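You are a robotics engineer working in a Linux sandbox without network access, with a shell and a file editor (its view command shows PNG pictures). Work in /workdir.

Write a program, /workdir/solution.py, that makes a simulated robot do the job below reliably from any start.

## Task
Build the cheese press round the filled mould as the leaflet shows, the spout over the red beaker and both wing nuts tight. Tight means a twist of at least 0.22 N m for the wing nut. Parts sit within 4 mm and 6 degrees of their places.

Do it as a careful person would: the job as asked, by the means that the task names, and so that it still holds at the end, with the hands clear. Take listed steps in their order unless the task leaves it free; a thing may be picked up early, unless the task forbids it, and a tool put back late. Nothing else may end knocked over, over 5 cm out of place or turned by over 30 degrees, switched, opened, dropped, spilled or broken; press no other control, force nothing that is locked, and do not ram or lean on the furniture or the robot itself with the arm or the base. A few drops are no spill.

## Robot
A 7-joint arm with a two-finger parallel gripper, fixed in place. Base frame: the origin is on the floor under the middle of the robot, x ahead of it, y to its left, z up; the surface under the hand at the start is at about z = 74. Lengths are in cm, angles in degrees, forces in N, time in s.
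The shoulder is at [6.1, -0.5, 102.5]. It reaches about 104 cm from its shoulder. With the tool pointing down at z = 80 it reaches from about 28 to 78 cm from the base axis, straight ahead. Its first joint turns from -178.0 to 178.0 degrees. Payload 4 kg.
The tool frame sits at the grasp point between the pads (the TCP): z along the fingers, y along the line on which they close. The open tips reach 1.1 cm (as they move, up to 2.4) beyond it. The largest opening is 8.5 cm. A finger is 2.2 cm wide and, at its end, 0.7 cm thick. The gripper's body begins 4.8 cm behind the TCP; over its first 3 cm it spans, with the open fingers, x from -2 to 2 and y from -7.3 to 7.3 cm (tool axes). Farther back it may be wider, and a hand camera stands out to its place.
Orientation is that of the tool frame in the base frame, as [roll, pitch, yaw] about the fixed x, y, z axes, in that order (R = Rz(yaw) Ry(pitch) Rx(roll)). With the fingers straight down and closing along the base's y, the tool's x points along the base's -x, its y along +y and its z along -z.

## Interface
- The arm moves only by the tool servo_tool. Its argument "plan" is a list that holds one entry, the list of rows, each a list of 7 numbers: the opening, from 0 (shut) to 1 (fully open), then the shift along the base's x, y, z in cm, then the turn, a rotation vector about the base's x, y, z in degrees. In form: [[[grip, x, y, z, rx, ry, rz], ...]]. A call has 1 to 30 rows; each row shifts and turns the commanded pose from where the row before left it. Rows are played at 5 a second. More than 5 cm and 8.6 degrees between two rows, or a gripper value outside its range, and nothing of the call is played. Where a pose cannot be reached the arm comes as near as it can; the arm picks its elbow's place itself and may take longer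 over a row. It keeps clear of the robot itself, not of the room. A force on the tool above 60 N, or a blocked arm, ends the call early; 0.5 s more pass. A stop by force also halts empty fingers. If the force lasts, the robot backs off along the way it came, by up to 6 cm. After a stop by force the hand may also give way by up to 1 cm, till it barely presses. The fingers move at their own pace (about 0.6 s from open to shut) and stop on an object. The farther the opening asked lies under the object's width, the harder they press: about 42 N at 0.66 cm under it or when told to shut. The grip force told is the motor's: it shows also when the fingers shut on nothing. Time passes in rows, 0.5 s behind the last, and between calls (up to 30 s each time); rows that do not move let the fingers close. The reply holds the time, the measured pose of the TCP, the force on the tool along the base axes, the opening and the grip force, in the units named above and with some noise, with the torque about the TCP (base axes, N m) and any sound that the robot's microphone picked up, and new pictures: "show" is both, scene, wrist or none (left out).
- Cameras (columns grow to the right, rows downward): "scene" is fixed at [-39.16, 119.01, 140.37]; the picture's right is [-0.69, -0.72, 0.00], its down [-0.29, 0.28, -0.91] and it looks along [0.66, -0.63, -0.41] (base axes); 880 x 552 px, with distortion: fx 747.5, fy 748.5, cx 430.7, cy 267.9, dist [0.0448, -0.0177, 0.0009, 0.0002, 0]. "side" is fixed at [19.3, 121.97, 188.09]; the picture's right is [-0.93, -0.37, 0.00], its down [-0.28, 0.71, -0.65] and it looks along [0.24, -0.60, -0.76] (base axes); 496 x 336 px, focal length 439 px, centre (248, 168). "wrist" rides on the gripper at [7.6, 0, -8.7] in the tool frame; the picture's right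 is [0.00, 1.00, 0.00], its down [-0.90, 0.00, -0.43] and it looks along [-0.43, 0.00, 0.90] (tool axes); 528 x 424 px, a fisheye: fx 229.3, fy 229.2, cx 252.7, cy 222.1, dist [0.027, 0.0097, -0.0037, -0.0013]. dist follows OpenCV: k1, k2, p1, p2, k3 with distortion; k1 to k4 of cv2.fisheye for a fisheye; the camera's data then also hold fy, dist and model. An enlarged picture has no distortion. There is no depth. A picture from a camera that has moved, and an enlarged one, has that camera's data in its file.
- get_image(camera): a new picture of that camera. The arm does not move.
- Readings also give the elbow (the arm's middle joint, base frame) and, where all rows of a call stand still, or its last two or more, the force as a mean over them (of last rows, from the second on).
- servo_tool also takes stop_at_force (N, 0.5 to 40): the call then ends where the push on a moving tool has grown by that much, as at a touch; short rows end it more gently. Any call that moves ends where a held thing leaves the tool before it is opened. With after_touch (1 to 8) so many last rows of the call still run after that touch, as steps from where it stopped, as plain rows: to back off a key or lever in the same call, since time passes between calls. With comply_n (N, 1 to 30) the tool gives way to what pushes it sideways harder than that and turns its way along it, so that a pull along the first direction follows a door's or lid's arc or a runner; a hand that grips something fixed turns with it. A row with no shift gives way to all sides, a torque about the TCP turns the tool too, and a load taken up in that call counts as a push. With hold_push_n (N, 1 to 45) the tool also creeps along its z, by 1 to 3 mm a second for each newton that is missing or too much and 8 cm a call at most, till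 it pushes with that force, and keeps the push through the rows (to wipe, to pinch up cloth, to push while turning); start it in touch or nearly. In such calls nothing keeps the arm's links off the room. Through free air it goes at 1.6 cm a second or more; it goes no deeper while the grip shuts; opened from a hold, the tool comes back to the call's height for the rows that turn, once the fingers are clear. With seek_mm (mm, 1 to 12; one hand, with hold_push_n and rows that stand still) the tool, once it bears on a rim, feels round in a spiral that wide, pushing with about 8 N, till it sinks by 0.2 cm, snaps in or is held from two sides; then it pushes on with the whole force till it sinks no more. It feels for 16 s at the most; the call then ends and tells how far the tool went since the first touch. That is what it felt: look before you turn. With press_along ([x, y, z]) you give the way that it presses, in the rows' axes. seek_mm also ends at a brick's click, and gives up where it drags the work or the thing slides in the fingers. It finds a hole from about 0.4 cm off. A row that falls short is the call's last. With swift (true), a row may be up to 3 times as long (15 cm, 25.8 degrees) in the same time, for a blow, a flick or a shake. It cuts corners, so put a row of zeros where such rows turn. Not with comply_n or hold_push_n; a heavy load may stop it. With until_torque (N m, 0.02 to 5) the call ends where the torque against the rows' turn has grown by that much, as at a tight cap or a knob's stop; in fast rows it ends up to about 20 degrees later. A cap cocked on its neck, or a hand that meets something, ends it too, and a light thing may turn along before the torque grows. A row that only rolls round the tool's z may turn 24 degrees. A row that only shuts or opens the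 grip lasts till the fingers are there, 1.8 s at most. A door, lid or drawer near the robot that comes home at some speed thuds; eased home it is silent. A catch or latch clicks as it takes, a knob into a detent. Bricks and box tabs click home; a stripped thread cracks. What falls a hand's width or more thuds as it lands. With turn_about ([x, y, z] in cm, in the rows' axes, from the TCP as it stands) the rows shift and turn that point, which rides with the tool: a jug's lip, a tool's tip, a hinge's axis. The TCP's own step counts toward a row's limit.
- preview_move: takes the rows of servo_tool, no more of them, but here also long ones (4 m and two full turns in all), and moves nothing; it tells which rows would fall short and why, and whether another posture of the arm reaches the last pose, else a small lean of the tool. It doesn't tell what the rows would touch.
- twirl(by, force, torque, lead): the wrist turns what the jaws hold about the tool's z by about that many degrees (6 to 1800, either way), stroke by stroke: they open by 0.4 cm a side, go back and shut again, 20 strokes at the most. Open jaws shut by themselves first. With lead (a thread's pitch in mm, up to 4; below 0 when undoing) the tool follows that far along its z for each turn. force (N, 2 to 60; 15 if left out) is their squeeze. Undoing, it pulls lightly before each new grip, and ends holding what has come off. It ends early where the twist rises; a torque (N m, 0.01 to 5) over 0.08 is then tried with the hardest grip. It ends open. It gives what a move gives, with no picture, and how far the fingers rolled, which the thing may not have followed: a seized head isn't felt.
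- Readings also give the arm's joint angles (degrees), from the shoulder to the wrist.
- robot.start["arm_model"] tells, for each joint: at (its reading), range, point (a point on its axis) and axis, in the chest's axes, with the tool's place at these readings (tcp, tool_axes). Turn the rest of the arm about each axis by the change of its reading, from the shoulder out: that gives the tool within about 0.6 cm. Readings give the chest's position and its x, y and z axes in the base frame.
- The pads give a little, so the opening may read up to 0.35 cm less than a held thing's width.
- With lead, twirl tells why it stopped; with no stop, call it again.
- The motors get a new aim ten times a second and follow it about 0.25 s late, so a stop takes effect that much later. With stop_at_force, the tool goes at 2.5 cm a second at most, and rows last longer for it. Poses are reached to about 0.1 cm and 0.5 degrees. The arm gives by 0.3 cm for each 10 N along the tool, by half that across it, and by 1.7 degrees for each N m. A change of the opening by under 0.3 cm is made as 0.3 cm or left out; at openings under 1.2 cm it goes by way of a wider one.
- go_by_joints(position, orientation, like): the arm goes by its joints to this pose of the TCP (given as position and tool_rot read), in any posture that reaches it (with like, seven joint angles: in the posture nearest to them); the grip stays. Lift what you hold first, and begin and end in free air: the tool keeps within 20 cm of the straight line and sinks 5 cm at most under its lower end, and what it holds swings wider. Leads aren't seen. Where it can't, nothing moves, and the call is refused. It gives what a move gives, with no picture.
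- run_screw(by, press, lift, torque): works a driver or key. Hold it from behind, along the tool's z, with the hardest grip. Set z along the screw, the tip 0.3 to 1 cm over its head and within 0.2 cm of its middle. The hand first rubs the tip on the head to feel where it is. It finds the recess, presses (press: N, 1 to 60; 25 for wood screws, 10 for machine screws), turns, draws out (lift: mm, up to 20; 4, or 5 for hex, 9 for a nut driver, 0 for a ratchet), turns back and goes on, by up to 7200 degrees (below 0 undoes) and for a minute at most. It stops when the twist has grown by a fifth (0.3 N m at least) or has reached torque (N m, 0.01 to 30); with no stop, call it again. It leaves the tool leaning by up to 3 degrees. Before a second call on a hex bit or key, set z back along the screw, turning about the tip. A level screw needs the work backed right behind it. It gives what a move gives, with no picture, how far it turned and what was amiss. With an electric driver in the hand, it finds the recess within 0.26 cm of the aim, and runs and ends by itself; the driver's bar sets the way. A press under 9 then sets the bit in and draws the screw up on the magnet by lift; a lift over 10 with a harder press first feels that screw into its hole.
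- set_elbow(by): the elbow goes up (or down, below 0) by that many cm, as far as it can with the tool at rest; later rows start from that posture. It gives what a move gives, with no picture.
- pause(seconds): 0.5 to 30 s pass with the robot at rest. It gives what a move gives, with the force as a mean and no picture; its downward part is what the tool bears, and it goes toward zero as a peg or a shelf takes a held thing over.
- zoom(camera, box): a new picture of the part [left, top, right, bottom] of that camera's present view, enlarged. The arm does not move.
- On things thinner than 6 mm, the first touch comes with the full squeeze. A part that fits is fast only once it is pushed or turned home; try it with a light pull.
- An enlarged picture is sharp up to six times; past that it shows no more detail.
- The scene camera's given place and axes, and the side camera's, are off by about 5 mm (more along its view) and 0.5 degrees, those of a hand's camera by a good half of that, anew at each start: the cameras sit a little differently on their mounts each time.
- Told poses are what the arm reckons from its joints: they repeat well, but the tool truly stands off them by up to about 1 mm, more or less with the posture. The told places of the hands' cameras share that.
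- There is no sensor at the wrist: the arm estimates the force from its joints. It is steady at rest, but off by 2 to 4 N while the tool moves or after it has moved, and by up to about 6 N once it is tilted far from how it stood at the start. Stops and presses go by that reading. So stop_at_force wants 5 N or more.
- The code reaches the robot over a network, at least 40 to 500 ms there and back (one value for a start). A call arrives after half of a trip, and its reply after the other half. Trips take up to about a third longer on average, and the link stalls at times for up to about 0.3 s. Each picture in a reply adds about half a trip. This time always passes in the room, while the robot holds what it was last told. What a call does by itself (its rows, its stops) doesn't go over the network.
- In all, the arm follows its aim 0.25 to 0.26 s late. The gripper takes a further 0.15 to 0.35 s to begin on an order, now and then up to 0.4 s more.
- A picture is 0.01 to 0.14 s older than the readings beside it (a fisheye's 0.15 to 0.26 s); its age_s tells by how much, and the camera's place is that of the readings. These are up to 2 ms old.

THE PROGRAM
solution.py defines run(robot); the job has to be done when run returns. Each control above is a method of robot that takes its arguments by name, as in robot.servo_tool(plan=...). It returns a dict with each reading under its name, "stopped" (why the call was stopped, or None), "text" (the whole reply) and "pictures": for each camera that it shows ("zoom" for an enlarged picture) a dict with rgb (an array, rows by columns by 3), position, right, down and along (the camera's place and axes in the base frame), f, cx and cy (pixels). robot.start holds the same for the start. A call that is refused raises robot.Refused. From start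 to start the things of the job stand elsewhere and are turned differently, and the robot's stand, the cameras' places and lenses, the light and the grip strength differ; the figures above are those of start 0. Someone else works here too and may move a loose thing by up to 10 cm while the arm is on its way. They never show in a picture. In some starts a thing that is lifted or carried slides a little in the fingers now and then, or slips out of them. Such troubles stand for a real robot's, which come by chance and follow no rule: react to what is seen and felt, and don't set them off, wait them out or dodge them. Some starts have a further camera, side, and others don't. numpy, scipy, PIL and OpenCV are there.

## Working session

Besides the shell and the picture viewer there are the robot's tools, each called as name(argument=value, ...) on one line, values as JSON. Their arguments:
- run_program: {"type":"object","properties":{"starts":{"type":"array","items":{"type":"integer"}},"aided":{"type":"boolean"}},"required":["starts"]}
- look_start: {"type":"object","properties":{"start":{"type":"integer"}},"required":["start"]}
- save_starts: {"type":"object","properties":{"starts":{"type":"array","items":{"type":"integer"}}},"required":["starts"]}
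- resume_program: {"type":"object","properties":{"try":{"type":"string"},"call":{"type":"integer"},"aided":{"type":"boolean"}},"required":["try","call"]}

Start 0 reads:
clock: 0.0
position: [45.26, -8.25, 105.81]
tool_rot: [-180.0, 0.1, -179.9]
contact_force: [0.0, 0.0, 0.0]
torque: [0.0, 0.0, 0.0]
width: 8.53
finger_force: 0.0
joint angles: [7.7, 13.1, 25.3, 90.2, -5.7, 77.9, -161.7]
elbow: [15.81, 0.7, 143.4]
chest position: [-0.01, 0.01, 102.48]
chest axes: [[1.0, 0.0004, 0.0], [-0.0004, 1.0, 0.0], [0.0, 0.0, 1.0]]
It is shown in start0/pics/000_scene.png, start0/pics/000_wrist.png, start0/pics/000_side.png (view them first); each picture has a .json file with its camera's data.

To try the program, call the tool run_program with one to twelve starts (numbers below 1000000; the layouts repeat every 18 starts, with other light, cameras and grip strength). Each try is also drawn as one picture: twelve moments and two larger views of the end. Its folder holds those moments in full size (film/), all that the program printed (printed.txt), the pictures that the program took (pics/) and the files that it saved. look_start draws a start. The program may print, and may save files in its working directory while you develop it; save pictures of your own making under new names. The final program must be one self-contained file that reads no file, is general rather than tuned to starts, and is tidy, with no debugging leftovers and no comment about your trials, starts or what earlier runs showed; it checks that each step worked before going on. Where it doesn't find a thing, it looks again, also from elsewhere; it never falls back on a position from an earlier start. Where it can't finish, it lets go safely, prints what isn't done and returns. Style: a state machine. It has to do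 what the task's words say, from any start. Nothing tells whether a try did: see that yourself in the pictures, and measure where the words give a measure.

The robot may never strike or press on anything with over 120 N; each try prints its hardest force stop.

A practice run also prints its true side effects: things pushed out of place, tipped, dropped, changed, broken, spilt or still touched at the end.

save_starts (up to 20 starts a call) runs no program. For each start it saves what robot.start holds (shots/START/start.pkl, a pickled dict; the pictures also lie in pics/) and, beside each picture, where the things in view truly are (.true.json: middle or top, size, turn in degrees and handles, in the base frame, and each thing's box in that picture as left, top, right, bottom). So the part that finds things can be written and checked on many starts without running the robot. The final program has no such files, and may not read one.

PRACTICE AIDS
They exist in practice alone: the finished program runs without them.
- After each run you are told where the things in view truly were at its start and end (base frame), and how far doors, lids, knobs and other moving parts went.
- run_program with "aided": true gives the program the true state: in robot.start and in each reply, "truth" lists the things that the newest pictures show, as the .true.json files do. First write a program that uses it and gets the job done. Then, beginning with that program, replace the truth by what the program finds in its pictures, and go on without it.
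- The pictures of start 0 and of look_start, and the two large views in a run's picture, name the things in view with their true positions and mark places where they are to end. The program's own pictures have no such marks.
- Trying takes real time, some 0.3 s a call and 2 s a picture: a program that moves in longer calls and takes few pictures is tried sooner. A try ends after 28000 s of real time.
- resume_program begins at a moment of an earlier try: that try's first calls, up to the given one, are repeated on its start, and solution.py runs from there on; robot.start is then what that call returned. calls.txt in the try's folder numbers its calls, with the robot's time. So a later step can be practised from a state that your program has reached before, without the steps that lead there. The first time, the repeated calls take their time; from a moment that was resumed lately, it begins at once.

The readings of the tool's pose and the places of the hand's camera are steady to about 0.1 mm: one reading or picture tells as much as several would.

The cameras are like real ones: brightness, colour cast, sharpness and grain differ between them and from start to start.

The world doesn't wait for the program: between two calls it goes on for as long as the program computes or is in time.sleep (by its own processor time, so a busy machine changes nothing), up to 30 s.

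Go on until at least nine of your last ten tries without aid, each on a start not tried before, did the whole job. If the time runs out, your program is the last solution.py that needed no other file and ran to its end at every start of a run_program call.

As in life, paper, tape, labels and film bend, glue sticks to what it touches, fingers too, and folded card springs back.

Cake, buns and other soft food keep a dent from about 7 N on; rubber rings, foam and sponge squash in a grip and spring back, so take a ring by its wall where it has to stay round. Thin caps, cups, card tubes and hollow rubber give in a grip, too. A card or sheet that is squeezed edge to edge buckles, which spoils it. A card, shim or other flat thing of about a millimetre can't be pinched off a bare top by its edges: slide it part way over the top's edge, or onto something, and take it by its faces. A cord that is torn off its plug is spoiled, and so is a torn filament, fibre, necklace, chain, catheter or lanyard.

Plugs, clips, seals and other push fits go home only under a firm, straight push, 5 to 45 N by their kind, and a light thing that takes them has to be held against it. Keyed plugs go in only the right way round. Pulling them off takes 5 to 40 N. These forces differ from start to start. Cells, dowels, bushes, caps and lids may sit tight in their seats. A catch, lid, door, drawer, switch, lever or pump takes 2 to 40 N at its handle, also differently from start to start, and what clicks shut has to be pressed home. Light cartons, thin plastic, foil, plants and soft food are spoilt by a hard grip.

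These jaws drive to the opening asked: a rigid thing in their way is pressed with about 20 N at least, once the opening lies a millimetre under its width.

```bash
cd /workdir; ls -laR . | head -50; cat start0/pics/*.json; nproc; free -g; python3 -c "import sys, numpy, scipy, cv2, PIL; print(sys.version, numpy.__version__, scipy.__version__, cv2.__version__, PIL.__version__)"
```

```text
.:
total 16
drwxr-xr-x  4 agent agent 4096 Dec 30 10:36 .
drwxr-xr-x 22 root  root  4096 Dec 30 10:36 ..
drwxr-xr-x  2 agent agent 4096 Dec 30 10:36 pics
drwxr-xr-x  3 agent agent 4096 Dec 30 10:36 start0

./pics:
total 8
drwxr-xr-x 2 agent agent 4096 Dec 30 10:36 .
drwxr-xr-x 4 agent agent 4096 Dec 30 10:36 ..

./start0:
total 12
drwxr-xr-x 3 agent agent 4096 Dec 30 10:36 .
drwxr-xr-x 4 agent agent 4096 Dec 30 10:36 ..
drwxr-xr-x 2 agent agent 4096 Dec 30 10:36 pics

./start0/pics:
total 1264
drwxr-xr-x 2 agent agent   4096 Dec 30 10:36 .
drwxr-xr-x 3 agent agent   4096 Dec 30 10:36 ..
-rw-r--r-- 1 agent agent    276 Jan  1  1970 000_scene.json
-rw-r--r-- 1 agent agent 629629 Jan  1  1970 000_scene.png
-rw-r--r-- 1 agent agent    194 Jan  1  1970 000_side.json
-rw-r--r-- 1 agent agent 286333 Jan  1  1970 000_side.png
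-rw-r--r-- 1 agent agent    269 Jan  1  1970 000_wrist.json
-rw-r--r-- 1 agent agent 353597 Jan  1  1970 000_wrist.png
{"position": [-39.16, 119.01, 140.37], "right": [-0.6945, -0.7194, 0.0], "down": [-0.2919, 0.2818, -0.914], "along": [0.6576, -0.6348, -0.4057], "f": 747.5, "cx": 430.7, "cy": 267.9, "fy": 748.5, "dist": [0.0448, -0.0177, 0.0009, 0.0002, 0], "model": "radial", "age_s": 0.035}{"position": [19.3, 121.97, 188.09], "right": [-0.93, -0.3677, 0.0], "down": [-0.2801, 0.7083, -0.648], "along": [0.2382, -0.6026, -0.7617], "f": 438.7, "cx": 248.0, "cy": 168.0, "age_s": 0.024}{"position": [37.57, -8.22, 114.41], "right": [0.0002, 1.0, 0.0005], "down": [0.9021, -0.0004, 0.4315], "along": [0.4315, 0.0004, -0.9021], "f": 229.3, "cx": 252.7, "cy": 222.1, "fy": 229.2, "dist": [0.027, 0.0097, -0.0037, -0.0013], "model": "fisheye", "age_s": 0.238}2
               total        used        free      shared  buff/cache   available
Mem:               3           0           3           0           0           3
Swap:              0           0           0
3.13.15 (main, Aug  5 2026, 12:25:43) [GCC 15.3.0] 2.3.5 1.16.1 4.12.0 12.3.0
```

View /workdir/start0/pics/000_scene.png

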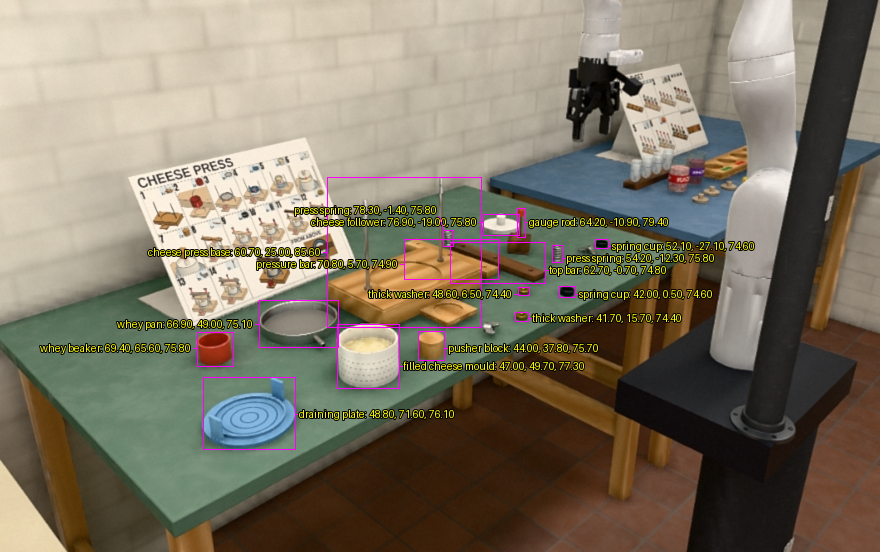

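View /workdir/start0/pics/000_wrist.png

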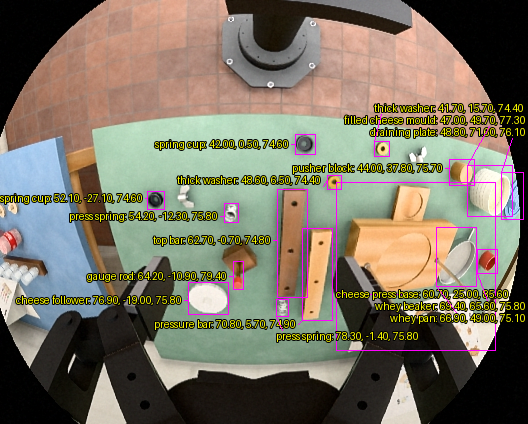

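View /workdir/start0/pics/000_side.png

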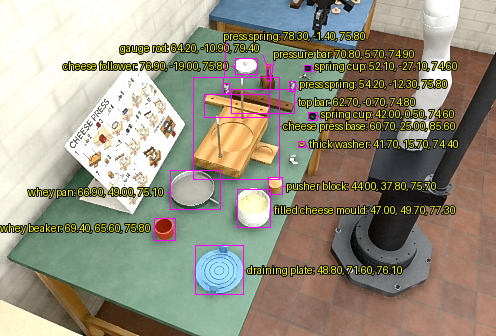

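save_starts(starts=[0,1,2,3,4,5,6,7,8,9,10,11,12,13,14,15,16,17])

```text
shots/0: start.pkl, pics/000_scene.true.json, pics/000_wrist.true.json, pics/000_side.true.json
shots/1: start.pkl, pics/000_scene.true.json, pics/000_wrist.true.json, pics/000_side.true.json
shots/2: start.pkl, pics/000_scene.true.json, pics/000_wrist.true.json, pics/000_side.true.json
shots/3: start.pkl, pics/000_scene.true.json, pics/000_wrist.true.json, pics/000_side.true.json
shots/4: start.pkl, pics/000_scene.true.json, pics/000_wrist.true.json, pics/000_side.true.json
shots/5: start.pkl, pics/000_scene.true.json, pics/000_wrist.true.json, pics/000_side.true.json
shots/6: start.pkl, pics/000_scene.true.json, pics/000_wrist.true.json, pics/000_side.true.json
shots/7: start.pkl, pics/000_scene.true.json, pics/000_wrist.true.json, pics/000_side.true.json
shots/8: start.pkl, pics/000_scene.true.json, pics/000_wrist.true.json, pics/000_side.true.json
shots/9: start.pkl, pics/000_scene.true.json, pics/000_wrist.true.json, pics/000_side.true.json
shots/10: start.pkl, pics/000_scene.true.json, pics/000_wrist.true.json, pics/000_side.true.json
shots/11: start.pkl, pics/000_scene.true.json, pics/000_wrist.true.json, pics/000_side.true.json
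shots/12: start.pkl, pics/000_scene.true.json, pics/000_wrist.true.json, pics/000_side.true.json
shots/13: start.pkl, pics/000_scene.true.json, pics/000_wrist.true.json, pics/000_side.true.json
shots/14: start.pkl, pics/000_scene.true.json, pics/000_wrist.true.json, pics/000_side.true.json
shots/15: start.pkl, pics/000_scene.true.json, pics/000_wrist.true.json, pics/000_side.true.json
shots/16: start.pkl, pics/000_scene.true.json, pics/000_wrist.true.json, pics/000_side.true.json
shots/17: start.pkl, pics/000_scene.true.json, pics/000_wrist.true.json, pics/000_side.true.json
```

```bash
cd /workdir; cat > solution.py <<'E'
def run(robot):
    s=robot.start
    print({k:v for k,v in s.items() if k!='pictures'})
    r=robot.zoom(camera='scene', box=[120,130,370,320])
    print(r['text'])
    for b in ([120,130,250,230],[230,130,360,230],[150,215,280,320],[250,200,380,300],[320,170,490,330],[440,190,620,340],[190,290,400,460]):
        r=robot.zoom(camera='scene', box=b)
E
```

```text
(no output)
```

run_program(starts=[0], aided=true)

```text
start 0: the program ran to its end; ended at 4 s after 8 calls; force stops 0; side effects: none; picture: runs/002_start0/film.png
truly, at the start (base frame, cm): cheese press base middle [60.7, 25.0, 85.6], turned -90.0 degrees; whey beaker middle [69.4, 65.6, 75.8], turned 132.0 degrees; whey pan middle [66.9, 49.0, 75.1], turned -101.0 degrees; draining plate middle [48.8, 71.6, 76.1], turned 101.0 degrees; filled cheese mould middle [47.0, 49.7, 77.3], turned -81.0 degrees; cheese follower middle [76.9, -19.0, 75.8], turned 71.0 degrees; pusher block middle [44.0, 37.8, 75.7], turned -153.0 degrees; pressure bar middle [70.8, 5.7, 74.9], turned 3.0 degrees; top bar middle [62.7, -0.7, 74.8], turned 0.0 degrees; gauge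 rod middle [64.2, -10.9, 79.4], turned -57.0 degrees; spring cup middle [52.1, -27.1, 74.6], turned 26.0 degrees; press spring middle [78.3, -1.4, 75.8], turned 45.0 degrees; thick washer middle [48.6, 6.5, 74.4], turned 59.0 degrees; spring cup middle [42.0, 0.5, 74.6], turned 151.0 degrees; press spring middle [54.2, -12.3, 75.8], turned 55.0 degrees; thick washer middle [41.7, 15.7, 74.4], turned 171.0 degrees
truly, at the end (base frame, cm): cheese press base middle [60.7, 25.0, 85.6], turned -90.0 degrees; whey beaker middle [69.4, 65.6, 75.8], turned 132.0 degrees; whey pan middle [66.9, 49.0, 75.1], turned -101.0 degrees; draining plate middle [48.8, 71.6, 76.1], turned 101.0 degrees; filled cheese mould middle [47.0, 49.7, 77.3], turned -81.0 degrees; cheese follower middle [76.9, -19.0, 75.8], turned 71.0 degrees; pusher block middle [44.0, 37.8, 75.7], turned -153.0 degrees; pressure bar middle [70.8, 5.7, 74.9], turned 3.0 degrees; top bar middle [62.7, -0.7, 74.8], turned 0.0 degrees; gauge rod middle [64.2, -10.9, 79.4], turned -57.0 degrees; spring cup middle [52.1, -27.1, 74.6], turned 26.0 degrees; press spring middle [78.3, -1.4, 75.8], turned 45.0 degrees; thick washer middle [48.6, 6.5, 74.4], turned 59.0 degrees; spring cup middle [42.0, 0.5, 74.6], turned 151.0 degrees; press spring middle [54.2, -12.3, 75.8], turned 55.0 degrees; thick washer middle [41.7, 15.7, 74.4], turned 171.0 degrees
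ing plate', 'centre': [48.8, 71.6, 76.1], 'size': [13.5, 13.5, 4.2], 'yaw': 101.0, 'tilt': 0, 'foot_top_z': [74.0, 78.2]}, {'name': 'filled cheese mould', 'centre': [47.0, 49.7, 77.3], 'size': [10.0, 10.0, 6.6], 'yaw': -81.0, 'tilt': 0, 'foot_top_z': [74.0, 80.6]}, {'name': 'cheese follower', 'centre': [76.9, -19.0, 75.8], 'size': [9.2, 9.2, 3.6], 'yaw': 71.0, 'tilt': 0, 'foot_top_z': [74.0, 77.6]}, {'name': 'pusher block', 'centre': [44.0, 37.8, 75.7], 'size': [4.4, 4.4, 3.4], 'yaw': -153.0, 'tilt': 0, 'foot_top_z': [74.0, 77.4]}, {'name': 'pressure bar', 'centre': [70.8, 5.7, 74.9], 'size': [25.0, 4.0, 1.8], 'yaw': 3.0, 'tilt': 0, 'foot_top_z': [74.0, 75.8]}, {'name': 'top bar', 'centre': [62.7, -0.7, 74.8], 'size': [25.0, 4.0, 1.6], 'yaw': 0.0, 'tilt': 0, 'foot_top_z': [74.0, 75.6]}, {'name': 'gauge rod', 'centre': [64.2, -10.9, 79.4], 'size': [1.6, 1.6, 9.8], 'yaw': -57.0, 'tilt': 0, 'foot_top_z': [74.5, 84.3]}, {'name': 'spring cup', 'centre': [52.1, -27.1, 74.6], 'size': [3.0, 3.0, 1.2], 'yaw': 26.0, 'tilt': 0, 'foot_top_z': [74.0, 75.2]}, {'name': 'press spring', 'centre': [78.3, -1.4, 75.8], 'size': [2.2, 2.2, 3.6], 'yaw': 45.0, 'tilt': 0, 'foot_top_z': [74.0, 77.6]}, {'name': 'thick washer', 'centre': [48.6, 6.5, 74.4], 'size': [2.4, 2.4, 0.8], 'yaw': 59.0, 'tilt': 0, 'foot_top_z': [74.0, 74.8]}, {'name': 'spring cup', 'centre': [42.0, 0.5, 74.6], 'size': [3.0, 3.0, 1.2], 'yaw': 151.0, 'tilt': 0, 'foot_top_z': [74.0, 75.2]}, {'name': 'press spring', 'centre': [54.2, -12.3, 75.8], 'size': [2.2, 2.2, 3.6], 'yaw': 55.0, 'tilt': 0, 'foot_top_z': [74.0, 77.6]}, {'name': 'thick washer', 'centre': [41.7, 15.7, 74.4], 'size': [2.4, 2.4, 0.8], 'yaw': 171.0, 'tilt': 0, 'foot_top_z': [74.0, 74.8]}], 'arm_model': {'at': [7.73, 13.14, 25.35, 90.18, -5.72, 77.87, -161.74], 'range':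 [[-175.0, 175.0], [-126.0, 126.0], [-175.0, 175.0], [2.0, 145.0], [-175.0, 175.0], [-117.0, 117.0], [-175.0, 175.0]], 'point': [[6.0, 0.0, -12.84], [6.07, -0.53, 0.0], [10.9, -0.52, 20.49], [15.82, 0.73, 40.91], [35.37, -5.04, 36.5], [45.22, -8.27, 34.29], [45.25, -8.26, 17.55]], 'axis': [[0.0, 0.0, 1.0], [-0.1345, 0.9909, 0.0], [-0.2253, -0.0306, -0.9738], [0.2916, 0.9516, -0.0973], [-0.9289, 0.306, 0.2086], [0.3128, 0.9498, 0.0001], [-0.0015, 0.0004, 1.0]], 'slides': [False, False, False, False, False, False, False], 'tcp': [45.27, -8.26, 3.34], 'tool_axes': [[-1.0, -0.0005, -0.0015], [-0.0005, 1.0, -0.0004], [0.0015, -0.0004, -1.0]]}}
2.89 times; it has an f, cx and cy of its own
```

```bash
cd /workdir; ls -R runs/002_start0 shots/0; cat runs/002_start0/printed.txt | head -c 6000; echo; cat shots/0/pics/000_scene.true.json; cat runs/002_start0/calls.txt
```

```text
runs/002_start0:
calls.txt
film
film.png
pics
printed.txt
solution.py

runs/002_start0/film:
00_0s.png
01_0s.png
02_0s.png
03_0s.png
04_0s.png
05_0s.png
06_4s.png
07_4s.png
08_4s.png
09_4s.png
10_4s.png
11_4s.png

runs/002_start0/pics:
000_scene.json
000_scene.png
000_side.json
000_side.png
000_wrist.json
000_wrist.png
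001_zoom.json
001_zoom.png
002_zoom.json
002_zoom.png
003_zoom.json
003_zoom.png
004_zoom.json
004_zoom.png
005_zoom.json
005_zoom.png
006_zoom.json
006_zoom.png
007_zoom.json
007_zoom.png
008_zoom.json
008_zoom.png

shots/0:
pics
start.pkl

shots/0/pics:
000_scene.json
000_scene.png
000_scene.true.json
000_side.json
000_side.png
000_side.true.json
000_wrist.json
000_wrist.png
000_wrist.true.json
{'stopped': None, 'text': 'clock: 0.0\nposition: [45.26, -8.25, 105.81]\ntool_rot: [-180.0, 0.1, -179.9]\ncontact_force: [0.0, 0.0, 0.0]\ntorque: [0.0, 0.0, 0.0]\nwidth: 8.53\nfinger_force: 0.0\njoint angles: [7.7, 13.1, 25.3, 90.2, -5.7, 77.9, -161.7]\nelbow: [15.81, 0.7, 143.4]\nchest position: [-0.01, 0.01, 102.48]\nchest axes: [[1.0, 0.0004, 0.0], [-0.0004, 1.0, 0.0], [0.0, 0.0, 1.0]]', 'clock': 0.0, 'position': [45.26, -8.25, 105.81], 'tool_rot': [-180.0, 0.1, -179.9], 'contact_force': [0.0, 0.0, 0.0], 'torque': [0.0, 0.0, 0.0], 'width': 8.53, 'finger_force': 0.0, 'joint angles': [7.7, 13.1, 25.3, 90.2, -5.7, 77.9, -161.7], 'elbow': [15.81, 0.7, 143.4], 'chest position': [-0.01, 0.01, 102.48], 'chest axes': [[1.0, 0.0004, 0.0], [-0.0004, 1.0, 0.0], [0.0, 0.0, 1.0]], 'truth': [{'name': 'cheese press base', 'centre': [60.7, 25.0, 85.6], 'size': [27.0, 24.5, 23.1], 'yaw': -90.0, 'tilt': 0, 'foot_top_z': [74.0, 97.1]}, {'name': 'whey beaker', 'centre': [69.4, 65.6, 75.8], 'size': [5.6, 5.6, 3.6], 'yaw': 132.0, 'tilt': 0, 'foot_top_z': [74.0, 77.6]}, {'name': 'whey pan', 'centre': [66.9, 49.0, 75.1], 'size': [14.4, 17.8, 2.2], 'yaw': -101.0, 'tilt': 0, 'foot_top_z': [74.0, 76.2]}, {'name': 'draining plate', 'centre': [48.8, 71.6, 76.1], 'size': [13.5, 13.5, 4.2], 'yaw': 101.0, 'tilt': 0, 'foot_top_z': [74.0, 78.2]}, {'name': 'filled cheese mould', 'centre': [47.0, 49.7, 77.3], 'size':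 [10.0, 10.0, 6.6], 'yaw': -81.0, 'tilt': 0, 'foot_top_z': [74.0, 80.6]}, {'name': 'cheese follower', 'centre': [76.9, -19.0, 75.8], 'size': [9.2, 9.2, 3.6], 'yaw': 71.0, 'tilt': 0, 'foot_top_z': [74.0, 77.6]}, {'name': 'pusher block', 'centre': [44.0, 37.8, 75.7], 'size': [4.4, 4.4, 3.4], 'yaw': -153.0, 'tilt': 0, 'foot_top_z': [74.0, 77.4]}, {'name': 'pressure bar', 'centre': [70.8, 5.7, 74.9], 'size': [25.0, 4.0, 1.8], 'yaw': 3.0, 'tilt': 0, 'foot_top_z': [74.0, 75.8]}, {'name': 'top bar', 'centre': [62.7, -0.7, 74.8], 'size': [25.0, 4.0, 1.6], 'yaw': 0.0, 'tilt': 0, 'foot_top_z': [74.0, 75.6]}, {'name': 'gauge rod', 'centre': [64.2, -10.9, 79.4], 'size': [1.6, 1.6, 9.8], 'yaw': -57.0, 'tilt': 0, 'foot_top_z': [74.5, 84.3]}, {'name': 'spring cup', 'centre': [52.1, -27.1, 74.6], 'size': [3.0, 3.0, 1.2], 'yaw': 26.0, 'tilt': 0, 'foot_top_z': [74.0, 75.2]}, {'name': 'press spring', 'centre': [78.3, -1.4, 75.8], 'size': [2.2, 2.2, 3.6], 'yaw': 45.0, 'tilt': 0, 'foot_top_z': [74.0, 77.6]}, {'name': 'thick washer', 'centre': [48.6, 6.5, 74.4], 'size': [2.4, 2.4, 0.8], 'yaw': 59.0, 'tilt': 0, 'foot_top_z': [74.0, 74.8]}, {'name': 'spring cup', 'centre': [42.0, 0.5, 74.6], 'size': [3.0, 3.0, 1.2], 'yaw': 151.0, 'tilt': 0, 'foot_top_z': [74.0, 75.2]}, {'name': 'press spring', 'centre': [54.2, -12.3, 75.8], 'size': [2.2, 2.2, 3.6], 'yaw': 55.0, 'tilt': 0, 'foot_top_z': [74.0, 77.6]}, {'name': 'thick washer', 'centre': [41.7, 15.7, 74.4], 'size': [2.4, 2.4, 0.8], 'yaw': 171.0, 'tilt': 0, 'foot_top_z': [74.0, 74.8]}], 'arm_model': {'at': [7.73, 13.14, 25.35, 90.18, -5.72, 77.87, -161.74], 'range': [[-175.0, 175.0], [-126.0, 126.0], [-175.0, 175.0], [2.0, 145.0], [-175.0, 175.0], [-117.0, 117.0], [-175.0, 175.0]], 'point': [[6.0, 0.0, -12.84], [6.07, -0.53, 0.0], [10.9, -0.52, 20.49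], [15.82, 0.73, 40.91], [35.37, -5.04, 36.5], [45.22, -8.27, 34.29], [45.25, -8.26, 17.55]], 'axis': [[0.0, 0.0, 1.0], [-0.1345, 0.9909, 0.0], [-0.2253, -0.0306, -0.9738], [0.2916, 0.9516, -0.0973], [-0.9289, 0.306, 0.2086], [0.3128, 0.9498, 0.0001], [-0.0015, 0.0004, 1.0]], 'slides': [False, False, False, False, False, False, False], 'tcp': [45.27, -8.26, 3.34], 'tool_axes': [[-1.0, -0.0005, -0.0015], [-0.0005, 1.0, -0.0004], [0.0015, -0.0004, -1.0]]}}
2.89 times; it has an f, cx and cy of its own

{"time_s": 0.0, "things": [{"name": "cheese press base", "centre": [60.7, 25.0, 85.6], "size": [27.0, 24.5, 23.1], "yaw": -90.0, "tilt": 0, "foot_top_z": [74.0, 97.1], "box": [327, 177, 481, 327]}, {"name": "whey beaker", "centre": [69.4, 65.6, 75.8], "size": [5.6, 5.6, 3.6], "yaw": 132.0, "tilt": 0, "foot_top_z": [74.0, 77.6], "box": [197, 332, 233, 366]}, {"name": "whey pan", "centre": [66.9, 49.0, 75.1], "size": [14.4, 17.8, 2.2], "yaw": -101.0, "tilt": 0, "foot_top_z": [74.0, 76.2], "box": [259, 300, 338, 347]}, {"name": "draining plate", "centre": [48.8, 71.6, 76.1], "size": [13.5, 13.5, 4.2], "yaw": 101.0, "tilt": 0, "foot_top_z": [74.0, 78.2], "box": [203, 377, 295, 449]}, {"name": "filled cheese mould", "centre": [47.0, 49.7, 77.3], "size": [10.0, 10.0, 6.6], "yaw": -81.0, "tilt": 0, "foot_top_z": [74.0, 80.6], "box": [337, 324, 399, 388]}, {"name": "cheese follower", "centre": [76.9, -19.0, 75.8], "size": [9.2, 9.2, 3.6], "yaw": 71.0, "tilt": 0, "foot_top_z": [74.0, 77.6], "box": [483, 214, 519, 235]}, {"name": "pusher block", "centre": [44.0, 37.8, 75.7], "size": [4.4, 4.4, 3.4], "yaw": -153.0, "tilt": 0, "foot_top_z": [74.0, 77.4], "box": [418, 331, 444, 360]}, {"name": "pressure bar", "centre": [70.8, 5.7, 74.9], "size": [25.0, 4.0, 1.8], "yaw": 3.0, "tilt": 0, "foot_top_z":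 [74.0, 75.8], "box": [404, 239, 498, 279]}, {"name": "top bar", "centre": [62.7, -0.7, 74.8], "size": [25.0, 4.0, 1.6], "yaw": 0.0, "tilt": 0, "foot_top_z": [74.0, 75.6], "box": [450, 242, 545, 283]}, {"name": "gauge rod", "centre": [64.2, -10.9, 79.4], "size": [1.6, 1.6, 9.8], "yaw": -57.0, "tilt": 0, "foot_top_z": [74.5, 84.3], "box": [517, 208, 525, 237]}, {"name": "spring cup", "centre": [52.1, -27.1, 74.6], "size": [3.0, 3.0, 1.2], "yaw": 26.0, "tilt": 0, "foot_top_z": [74.0, 75.2], "box": [595, 239, 608, 248]}, {"name": "press spring", "centre": [78.3, -1.4, 75.8], "size": [2.2, 2.2, 3.6], "yaw": 45.0, "tilt": 0, "foot_top_z": [74.0, 77.6], "box": [443, 230, 453, 246]}, {"name": "thick washer", "centre": [48.6, 6.5, 74.4], "size": [2.4, 2.4, 0.8], "yaw": 59.0, "tilt": 0, "foot_top_z": [74.0, 74.8], "box": [518, 287, 529, 295]}, {"name": "spring cup", "centre": [42.0, 0.5, 74.6], "size": [3.0, 3.0, 1.2], "yaw": 151.0, "tilt": 0, "foot_top_z": [74.0, 75.2], "box": [559, 286, 575, 297]}, {"name": "press spring", "centre": [54.2, -12.3, 75.8], "size": [2.2, 2.2, 3.6], "yaw": 55.0, "tilt": 0, "foot_top_z": [74.0, 77.6], "box": [552, 245, 562, 262]}, {"name": "thick washer", "centre": [41.7, 15.7, 74.4], "size": [2.4, 2.4, 0.8], "yaw": 171.0, "tilt": 0, "foot_top_z": [74.0, 74.8], "box": [515, 312, 528, 321]}]}1 0.2 s zoom
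2 0.6 s zoom
3 1.1 s zoom
4 1.5 s zoom
5 2.0 s zoom
6 2.4 s zoom
7 2.9 s zoom
8 3.3 s zoom
```

View /workdir/runs/002_start0/pics/001_zoom.png

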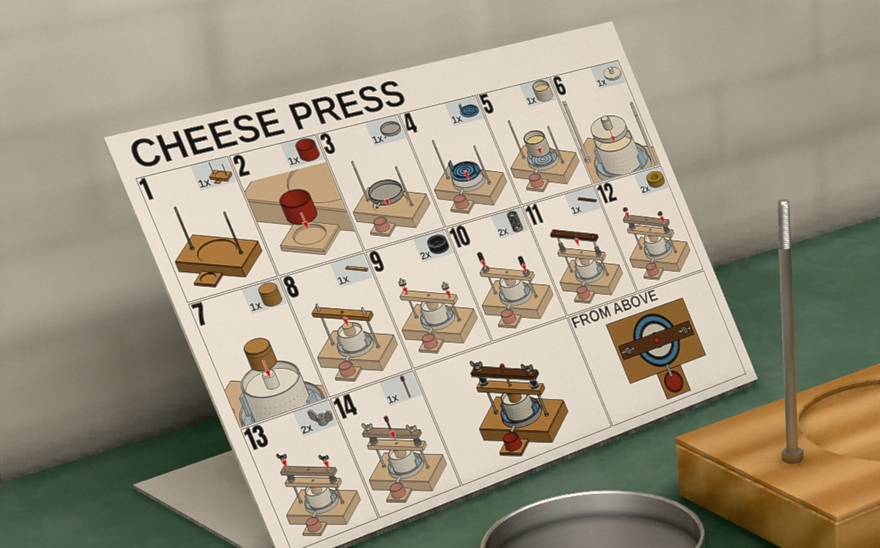

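View /workdir/runs/002_start0/pics/002_zoom.png

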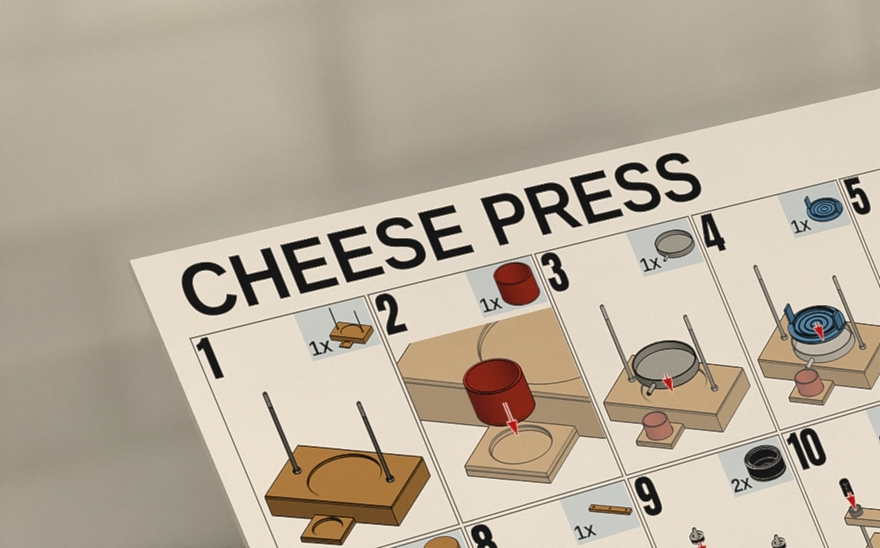

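View /workdir/runs/002_start0/pics/003_zoom.png

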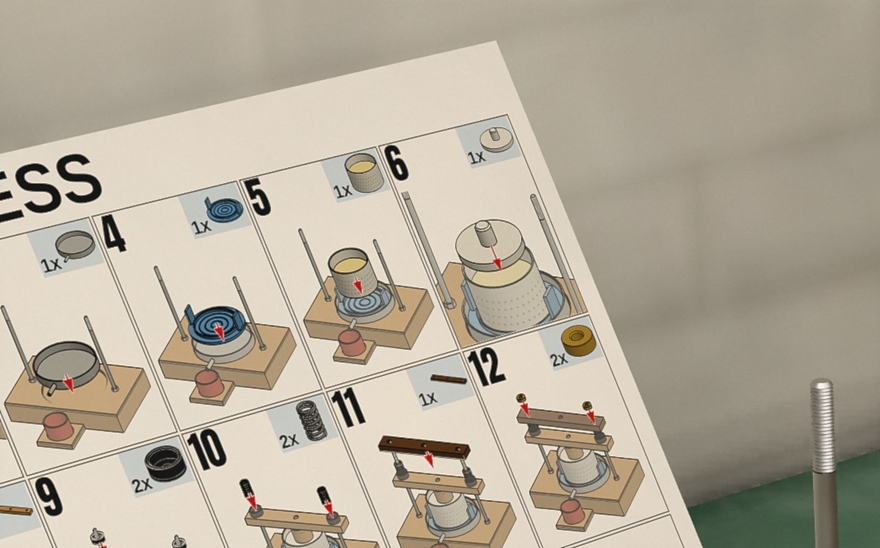

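View /workdir/runs/002_start0/pics/004_zoom.png

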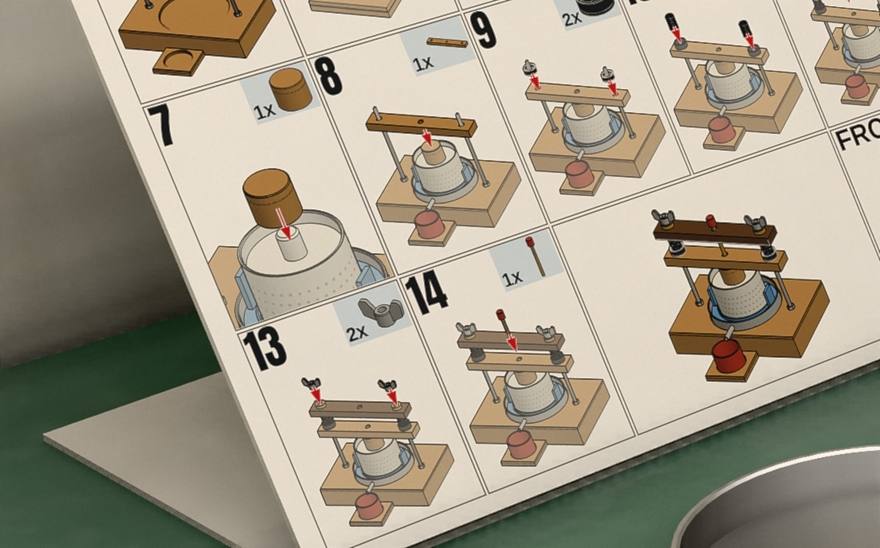

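View /workdir/runs/002_start0/pics/005_zoom.png

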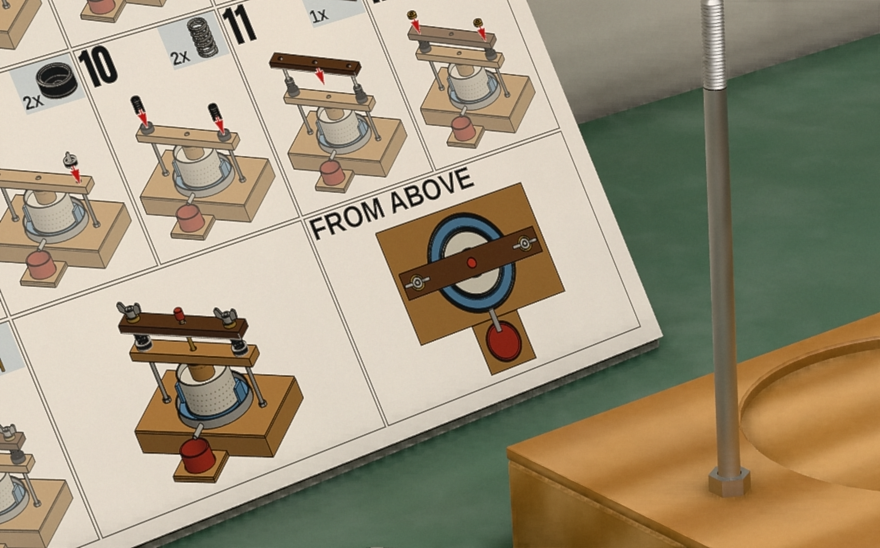

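View /workdir/runs/002_start0/pics/006_zoom.png

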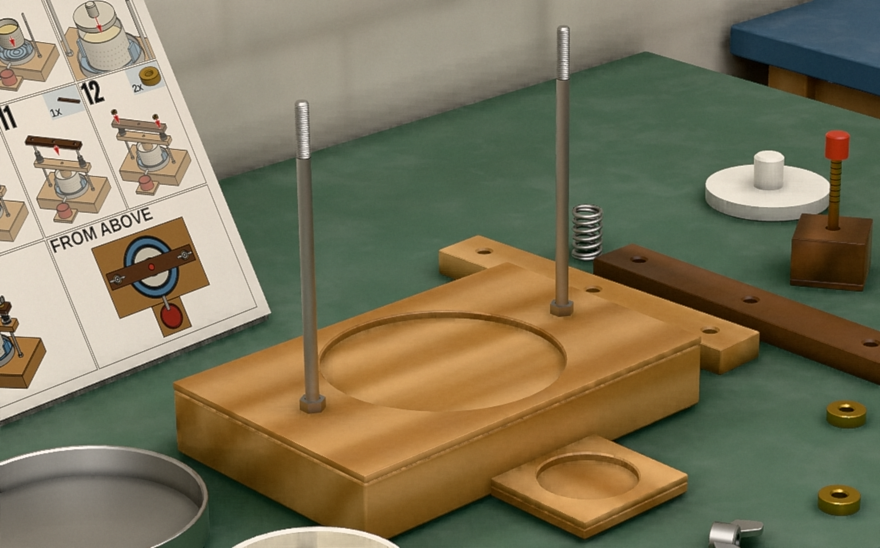

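View /workdir/runs/002_start0/pics/007_zoom.png

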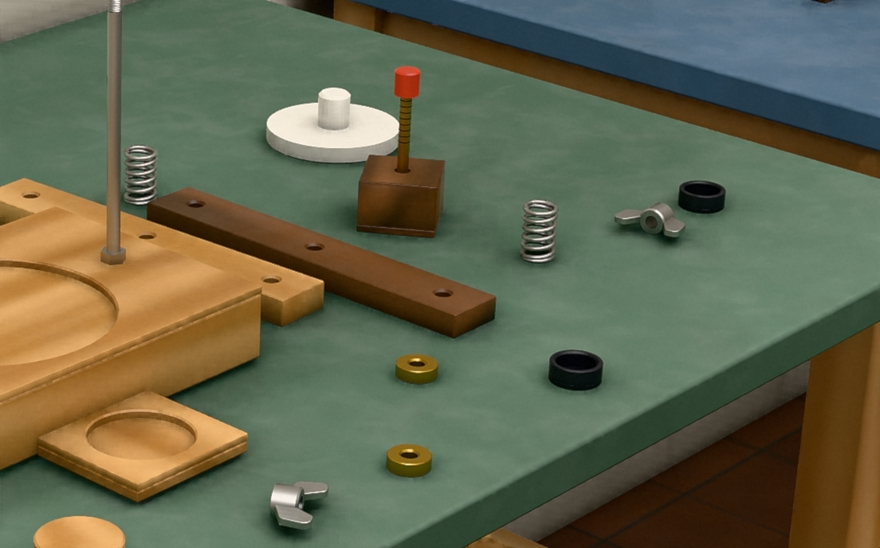

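View /workdir/runs/002_start0/pics/008_zoom.png

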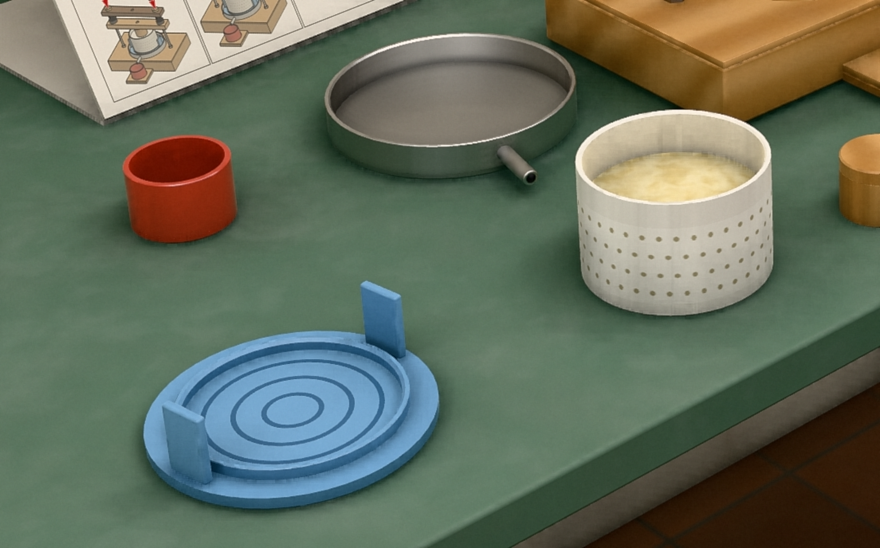

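```bash
cd /workdir; mkdir -p dev v; cat > dev/mont.py <<'E'
import sys, cv2, numpy as np
def mont(files, out, cols, scale=1.0):
    ims=[cv2.imread(f) if isinstance(f,str) else f for f in files]
    ims=[cv2.resize(i,None,fx=scale,fy=scale,interpolation=cv2.INTER_AREA if scale<1 else cv2.INTER_CUBIC) for i in ims]
    h=max(i.shape[0] for i in ims); w=max(i.shape[1] for i in ims)
    rows=(len(ims)+cols-1)//cols
    M=np.zeros((rows*h,cols*w,3),np.uint8)
    for k,i in enumerate(ims):
        M[k//cols*h:k//cols*h+i.shape[0],k%cols*w:k%cols*w+i.shape[1]]=i
    cv2.imwrite(out,M)
if __name__=='__main__':
    mont(sys.argv[4:],sys.argv[1],int(sys.argv[2]),float(sys.argv[3]))
E
python3 dev/mont.py v/a.png 3 0.7 shots/{0,1,2,3,4,5,6,7,8}/pics/000_scene.png
python3 dev/mont.py v/b.png 3 0.7 shots/{9,10,11,12,13,14,15,16,17}/pics/000_scene.png
python3 - <<'E'
import json,pickle,glob
for s in range(18):
    d=pickle.load(open(f'shots/{s}/start.pkl','rb'))
    T={}
    things=[]
    for f in glob.glob(f'shots/{s}/pics/*.true.json'):
        for t in json.load(open(f))['things']:
            k=(t['name'],tuple(t['centre']))
            if k not in T: T[k]=t
    print(s,d['position'],d['tool_rot'],d['chest position'],d['joint angles'],list(d['pictures']), d['pictures']['scene']['position'])
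    print('   ', '; '.join(f"{t['name'].split()[-2][:3]}{t['name'].split()[-1]} {t['centre'][0]:.0f},{t['centre'][1]:.0f},{t['yaw']:.0f}" for k,t in sorted(T.items())), 'z',t['foot_top_z'][0])
    if s==0: sz={t['name']:t['size'] for t in T.values()}
    for t in T.values():
        if t['size']!=sz.get(t['name']) or t['tilt']: print('      DIFF',t)
E
```

```text
0 [45.26, -8.25, 105.81] [-180.0, 0.1, -179.9] [-0.01, 0.01, 102.48] [7.7, 13.1, 25.3, 90.2, -5.7, 77.9, -161.7] ['scene', 'wrist', 'side'] [-39.16 119.01 140.37]
    chefollower 77,-19,71; prebase 61,25,-90; draplate 49,72,101; chemould 47,50,-81; gaurod 64,-11,-57; prespring 54,-12,55; prespring 78,-1,45; prebar 71,6,3; pusblock 44,38,-153; sprcup 42,0,151; sprcup 52,-27,26; thiwasher 42,16,171; thiwasher 49,6,59; topbar 63,-1,0; whebeaker 69,66,132; whepan 67,49,-101 z 74.0
1 [23.03, 41.83, 107.42] [179.8, 0.1, 179.9] [-0.01, 0.02, 102.51] [68.7, 19.2, 1.5, 77.8, -0.5, 82.8, 112.7] ['scene', 'wrist', 'side'] [ 12.37 -62.69 114.22]
    chefollower 77,-16,76; prebase 66,20,-86; draplate 55,58,91; chemould 55,42,-3; gaurod 56,-13,-59; prespring 47,-8,-31; prespring 66,-25,-173; prebar 62,0,-1; pusblock 45,35,-101; sprcup 53,-23,-169; sprcup 67,-16,-57; thiwasher 45,-4,148; thiwasher 48,29,101; topbar 70,-6,0; whebeaker 75,63,137; whepan 72,44,-90 z 74.0
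2 [33.23, 33.94, 100.46] [180.0, 0.0, 180.0] [-0.01, -0.0, 102.49] [51.6, 19.3, 0.8, 90.7, -0.3, 69.9, 129.2] ['scene', 'wrist', 'side'] [  2.47 -56.14 129.39]
    chefollower 88,-12,0; prebase 69,20,-173; draplate 49,64,-135; chemould 50,43,-32; gaurod 58,-18,-93; prespring 41,-5,-86; prespring 48,-13,-48; prebar 60,0,0; pusblock 48,7,90; sprcup 73,-29,165; sprcup 77,-13,158; thiwasher 50,-21,138; thiwasher 58,-12,-42; topbar 59,-6,-1; whebeaker 68,68,55; whepan 72,50,-64 z 74.0
3 [34.05, 25.09, 101.45] [180.0, 0.0, -179.9] [-0.01, -0.01, 102.47] [32.0, 11.9, -11.6, 99.5, 2.6, 68.9, 135.8] ['scene', 'wrist', 'side'] [ 11.28 -75.8  127.31]
    chefollower 90,-11,171; prebase 68,20,-95; draplate 53,69,159; chemould 53,46,45; gaurod 62,-11,-98; prespring 55,-35,-66; prespring 77,-9,-125; prebar 60,-0,-4; pusblock 48,23,-7; sprcup 45,-8,144; sprcup 53,-19,-163; thiwasher 46,-17,-51; thiwasher 75,-21,-97; topbar 64,-32,101; whebeaker 81,62,172; whepan 76,46,-108 z 74.0
4 [41.13, -11.53, 109.38] [-180.0, 0.0, -179.9] [0.0, -0.0, 102.49] [10.2, 8.2, 33.8, 90.0, -4.6, 83.3, -156.1] ['scene', 'wrist', 'side'] [  2.41 111.29 122.86]
    chefollower 72,-17,171; prebase 59,24,-88; draplate 46,69,40; chemould 43,50,-87; gaurod 53,-14,-77; prespring 41,-23,147; prespring 64,-8,-50; prebar 56,7,1; pusblock 41,24,-121; sprcup 38,-14,160; sprcup 63,-29,-167; thiwasher 37,12,71; thiwasher 48,-26,155; topbar 62,-2,-4; whebeaker 67,72,54; whepan 68,53,132 z 74.0
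5 [40.26, 31.42, 100.02] [179.9, 0.0, 179.9] [-0.01, 0.0, 102.48] [36.7, 23.8, -8.3, 85.2, 3.5, 71.2, 134.5] ['scene', 'wrist', 'side'] [ 16.71 -85.57 113.64]
    chefollower 82,-30,-14; prebase 67,17,-178; draplate 58,61,-12; chemould 48,42,-89; gaurod 61,-19,-93; prespring 41,-40,-102; prespring 79,-14,-174; prebar 58,-3,-4; pusblock 47,22,-64; sprcup 61,-28,2; sprcup 63,-38,-54; thiwasher 41,-22,58; thiwasher 46,-18,-86; topbar 59,-13,-1; whebeaker 76,57,156; whepan 64,39,-89 z 74.0
6 [48.32, -31.13, 100.23] [-180.0, 0.0, 180.0] [-0.02, -0.01, 102.47] [-23.7, 32.1, 22.5, 72.5, -12.0, 77.6, -134.3] ['scene', 'wrist', 'side'] [ 35.05 107.33 131.99]
    chefollower 79,-30,33; prebase 66,16,-94; draplate 60,60,-166; chemould 52,39,101; gaurod 64,-23,-98; prespring 45,-17,138; prespring 57,-24,147; prebar 64,-5,5; pusblock 46,15,-79; sprcup 58,-37,157; sprcup 64,-35,-134; thiwasher 52,-27,119; thiwasher 70,-19,-136; topbar 64,-13,-3; whebeaker 83,42,-156; whepan 69,41,-90 z 74.0
7 [54.34, 0.48, 100.27] [180.0, 0.0, 180.0] [0.01, -0.01, 102.48] [-29.4, 34.9, -52.3, 80.0, 27.5, 78.3, 156.7] ['scene', 'wrist', 'side'] [ -7.19  96.56 132.1 ]
    chefollower 72,-25,-63; prebase 63,20,-92; draplate 54,67,71; chemould 48,44,52; gaurod 59,-16,-113; prespring 44,-13,-43; prespring 50,-28,-152; prebar 60,-0,1; pusblock 45,28,118; sprcup 41,1,39; sprcup 85,3,38; thiwasher 39,-18,166; thiwasher 53,-16,-78; topbar 62,-8,2; whebeaker 71,60,3; whepan 65,44,-90 z 74.0
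8 [44.86, 10.05, 103.26] [180.0, 0.0, -179.9] [-0.0, 0.01, 102.47] [-28.8, 25.4, -63.5, 91.6, 23.1, 77.6, 142.5] ['scene', 'wrist', 'side'] [ 22.15 136.45 107.56]
    chefollower 63,-11,104; prebase 46,29,-88; draplate 44,81,-31; chemould 31,52,89; gaurod 44,-3,-67; prespring 26,-5,62; prespring 31,-7,-42; prebar 46,11,0; pusblock 28,62,-159; sprcup 30,-14,160; sprcup 55,-2,24; thiwasher 26,-21,20; thiwasher 43,-20,48; topbar 71,12,96; whebeaker 48,66,70; whepan 50,53,-85 z 74.0
9 [44.17, -8.51, 108.2] [180.0, 0.0, 180.0] [0.02, 0.01, 102.46] [18.7, 12.1, 39.8, 88.6, -7.8, 82.1, -158.5] ['scene', 'wrist', 'side'] [ 30.56 110.08 119.67]
    chefollower 92,-22,104; prebase 69,14,-88; draplate 48,54,-122; chemould 50,35,-83; gaurod 68,-21,-118; prespring 49,-18,-18; prespring 51,-28,-177; prebar 61,-5,3; pusblock 48,5,150; sprcup 65,-29,-23; sprcup 74,-34,-48; thiwasher 50,-12,97; thiwasher 56,-26,-126; topbar 66,-11,1; whebeaker 66,64,-77; whepan 71,43,-88 z 74.0
10 [51.63, 4.66, 103.64] [-180.0, 0.0, -179.9] [-0.01, 0.01, 102.46] [-31.5, 35.4, -66.6, 80.4, 32.3, 84.8, 146.3] ['scene', 'wrist', 'side'] [-14.54 -53.45 122.35]
    chefollower 80,-18,-128; prebase 61,19,-87; draplate 45,64,-164; chemould 46,43,-78; gaurod 66,-16,-81; prespring 55,-25,-164; prespring 59,-34,-125; prebar 63,0,1; pusblock 42,29,-88; sprcup 67,-25,66; sprcup 79,-3,-115; thiwasher 44,4,118; thiwasher 47,-13,-77; topbar 62,-6,0; whebeaker 68,68,75; whepan 67,50,-101 z 74.0
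11 [43.07, -15.9, 110.11] [180.0, -0.1, -180.0] [0.0, -0.02, 102.48] [-0.7, 12.9, 29.7, 83.0, -6.3, 85.9, -149.8] ['scene', 'wrist', 'side'] [ 22.22 -71.06 112.92]
    chefollower 83,-18,154; prebase 67,25,-86; draplate 60,74,-100; chemould 53,48,36; gaurod 53,-9,-100; prespring 55,5,156; prespring 72,-26,-163; prebar 74,6,-1; pusblock 48,36,-26; sprcup 49,13,80; sprcup 64,-22,-59; thiwasher 69,-11,139; thiwasher 79,-8,-62; topbar 63,-2,-3; whebeaker 80,66,20; whepan 71,51,-86 z 74.0
12 [16.78, 42.84, 101.16] [180.0, 0.0, 180.0] [0.01, 0.0, 102.47] [72.4, 20.1, -4.6, 88.4, 1.6, 71.6, 102.8] ['scene', 'wrist', 'side'] [ -8.8  -49.64 121.01]
    chefollower 70,-13,-13; prebase 58,29,-86; draplate 50,72,-163; chemould 45,53,-88; gaurod 57,-4,-107; prespring 42,10,157; prespring 47,-3,99; prebar 58,11,1; pusblock 37,29,-78; sprcup 45,-13,139; sprcup 56,-19,20; thiwasher 39,-16,168; thiwasher 42,-7,45; topbar 55,3,0; whebeaker 66,67,16; whepan 62,53,-91 z 74.0
13 [42.36, -17.91, 106.73] [-180.0, 0.0, -180.0] [-0.01, -0.02, 102.48] [10.9, 16.3, 50.3, 88.6, -12.7, 81.0, -139.8] ['scene', 'wrist', 'side'] [  5.1  -81.27 114.56]
    chefollower 74,-32,-170; prebase 61,15,-92; draplate 44,63,-72; chemould 43,45,-110; gaurod 54,-21,-93; prespring 55,-33,68; prespring 64,-24,165; prebar 58,-4,1; pusblock 42,16,-169; sprcup 39,4,-92; sprcup 77,-5,-159; thiwasher 40,-20,-10; thiwasher 48,-38,10; topbar 50,-12,-5; whebeaker 62,58,20; whepan 62,42,-99 z 74.0
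14 [45.69, 5.13, 104.12] [179.9, 0.0, -179.9] [0.0, 0.01, 102.47] [-36.4, 24.8, -63.9, 90.6, 22.5, 78.8, 150.1] ['scene', 'wrist', 'side'] [-20.75 101.54 112.03]
    chefollower 76,-15,105; prebase 57,25,-86; draplate 44,69,-54; chemould 41,48,-112; gaurod 60,-10,-112; prespring 40,7,-114; prespring 44,-25,-81; prebar 56,6,0; pusblock 38,28,119; sprcup 35,-2,-151; sprcup 38,-24,126; thiwasher 46,-9,-135; thiwasher 47,-20,90; topbar 53,-1,-179; whebeaker 59,64,-9; whepan 64,51,-93 z 74.0
15 [29.14, 39.92, 101.3] [-180.0, 0.0, 180.0] [-0.0, -0.0, 102.47] [59.2, 22.5, -0.7, 84.4, 0.3, 73.1, 120.0] ['scene', 'wrist', 'side'] [ 27.16 115.41 109.4 ]
    chefollower 84,-16,23; prebase 71,15,-2; draplate 56,64,-78; chemould 47,35,22; gaurod 66,-18,-106; prespring 54,-19,82; prespring 59,-35,26; prebar 55,-2,-1; pusblock 48,21,-92; sprcup 43,-20,160; sprcup 73,-26,-47; thiwasher 40,7,105; thiwasher 54,-32,-57; topbar 59,-10,2; whebeaker 51,47,43; whepan 67,42,93 z 74.0
16 [52.26, -3.52, 103.13] [179.9, 0.0, 179.9] [0.02, 0.01, 102.47] [-44.4, 49.6, -89.6, 79.9, 50.0, 96.1, 142.2] ['scene', 'wrist', 'side'] [  5.76 109.33 126.6 ]
    chefollower 62,-29,30; prebase 61,20,-90; draplate 52,68,179; chemould 45,44,-13; gaurod 49,-14,-103; prespring 40,-3,43; prespring 63,-14,63; prebar 57,0,-3; pusblock 43,20,-54; sprcup 43,-27,167; sprcup 74,-15,-10; thiwasher 46,-32,-124; thiwasher 55,-16,164; topbar 62,-6,0; whebeaker 81,14,154; whepan 68,44,-96 z 74.0
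17 [43.67, -14.39, 106.8] [180.0, 0.0, -179.6] [-0.01, -0.01, 102.49] [-2.9, 13.1, 23.4, 88.3, -5.2, 79.7, -152.9] ['scene', 'wrist', 'side'] [-14.74  94.71 126.06]
    chefollower 54,-33,135; prebase 62,19,-89; draplate 53,69,94; chemould 46,42,-97; gaurod 62,-16,-83; prespring 53,-11,-83; prespring 81,-14,30; prebar 58,1,-2; pusblock 44,29,-60; sprcup 42,-27,-147; sprcup 47,-18,-90; thiwasher 40,1,-137; thiwasher 68,-13,47; topbar 72,-6,176; whebeaker 73,66,177; whepan 66,44,-81 z 74.0
```

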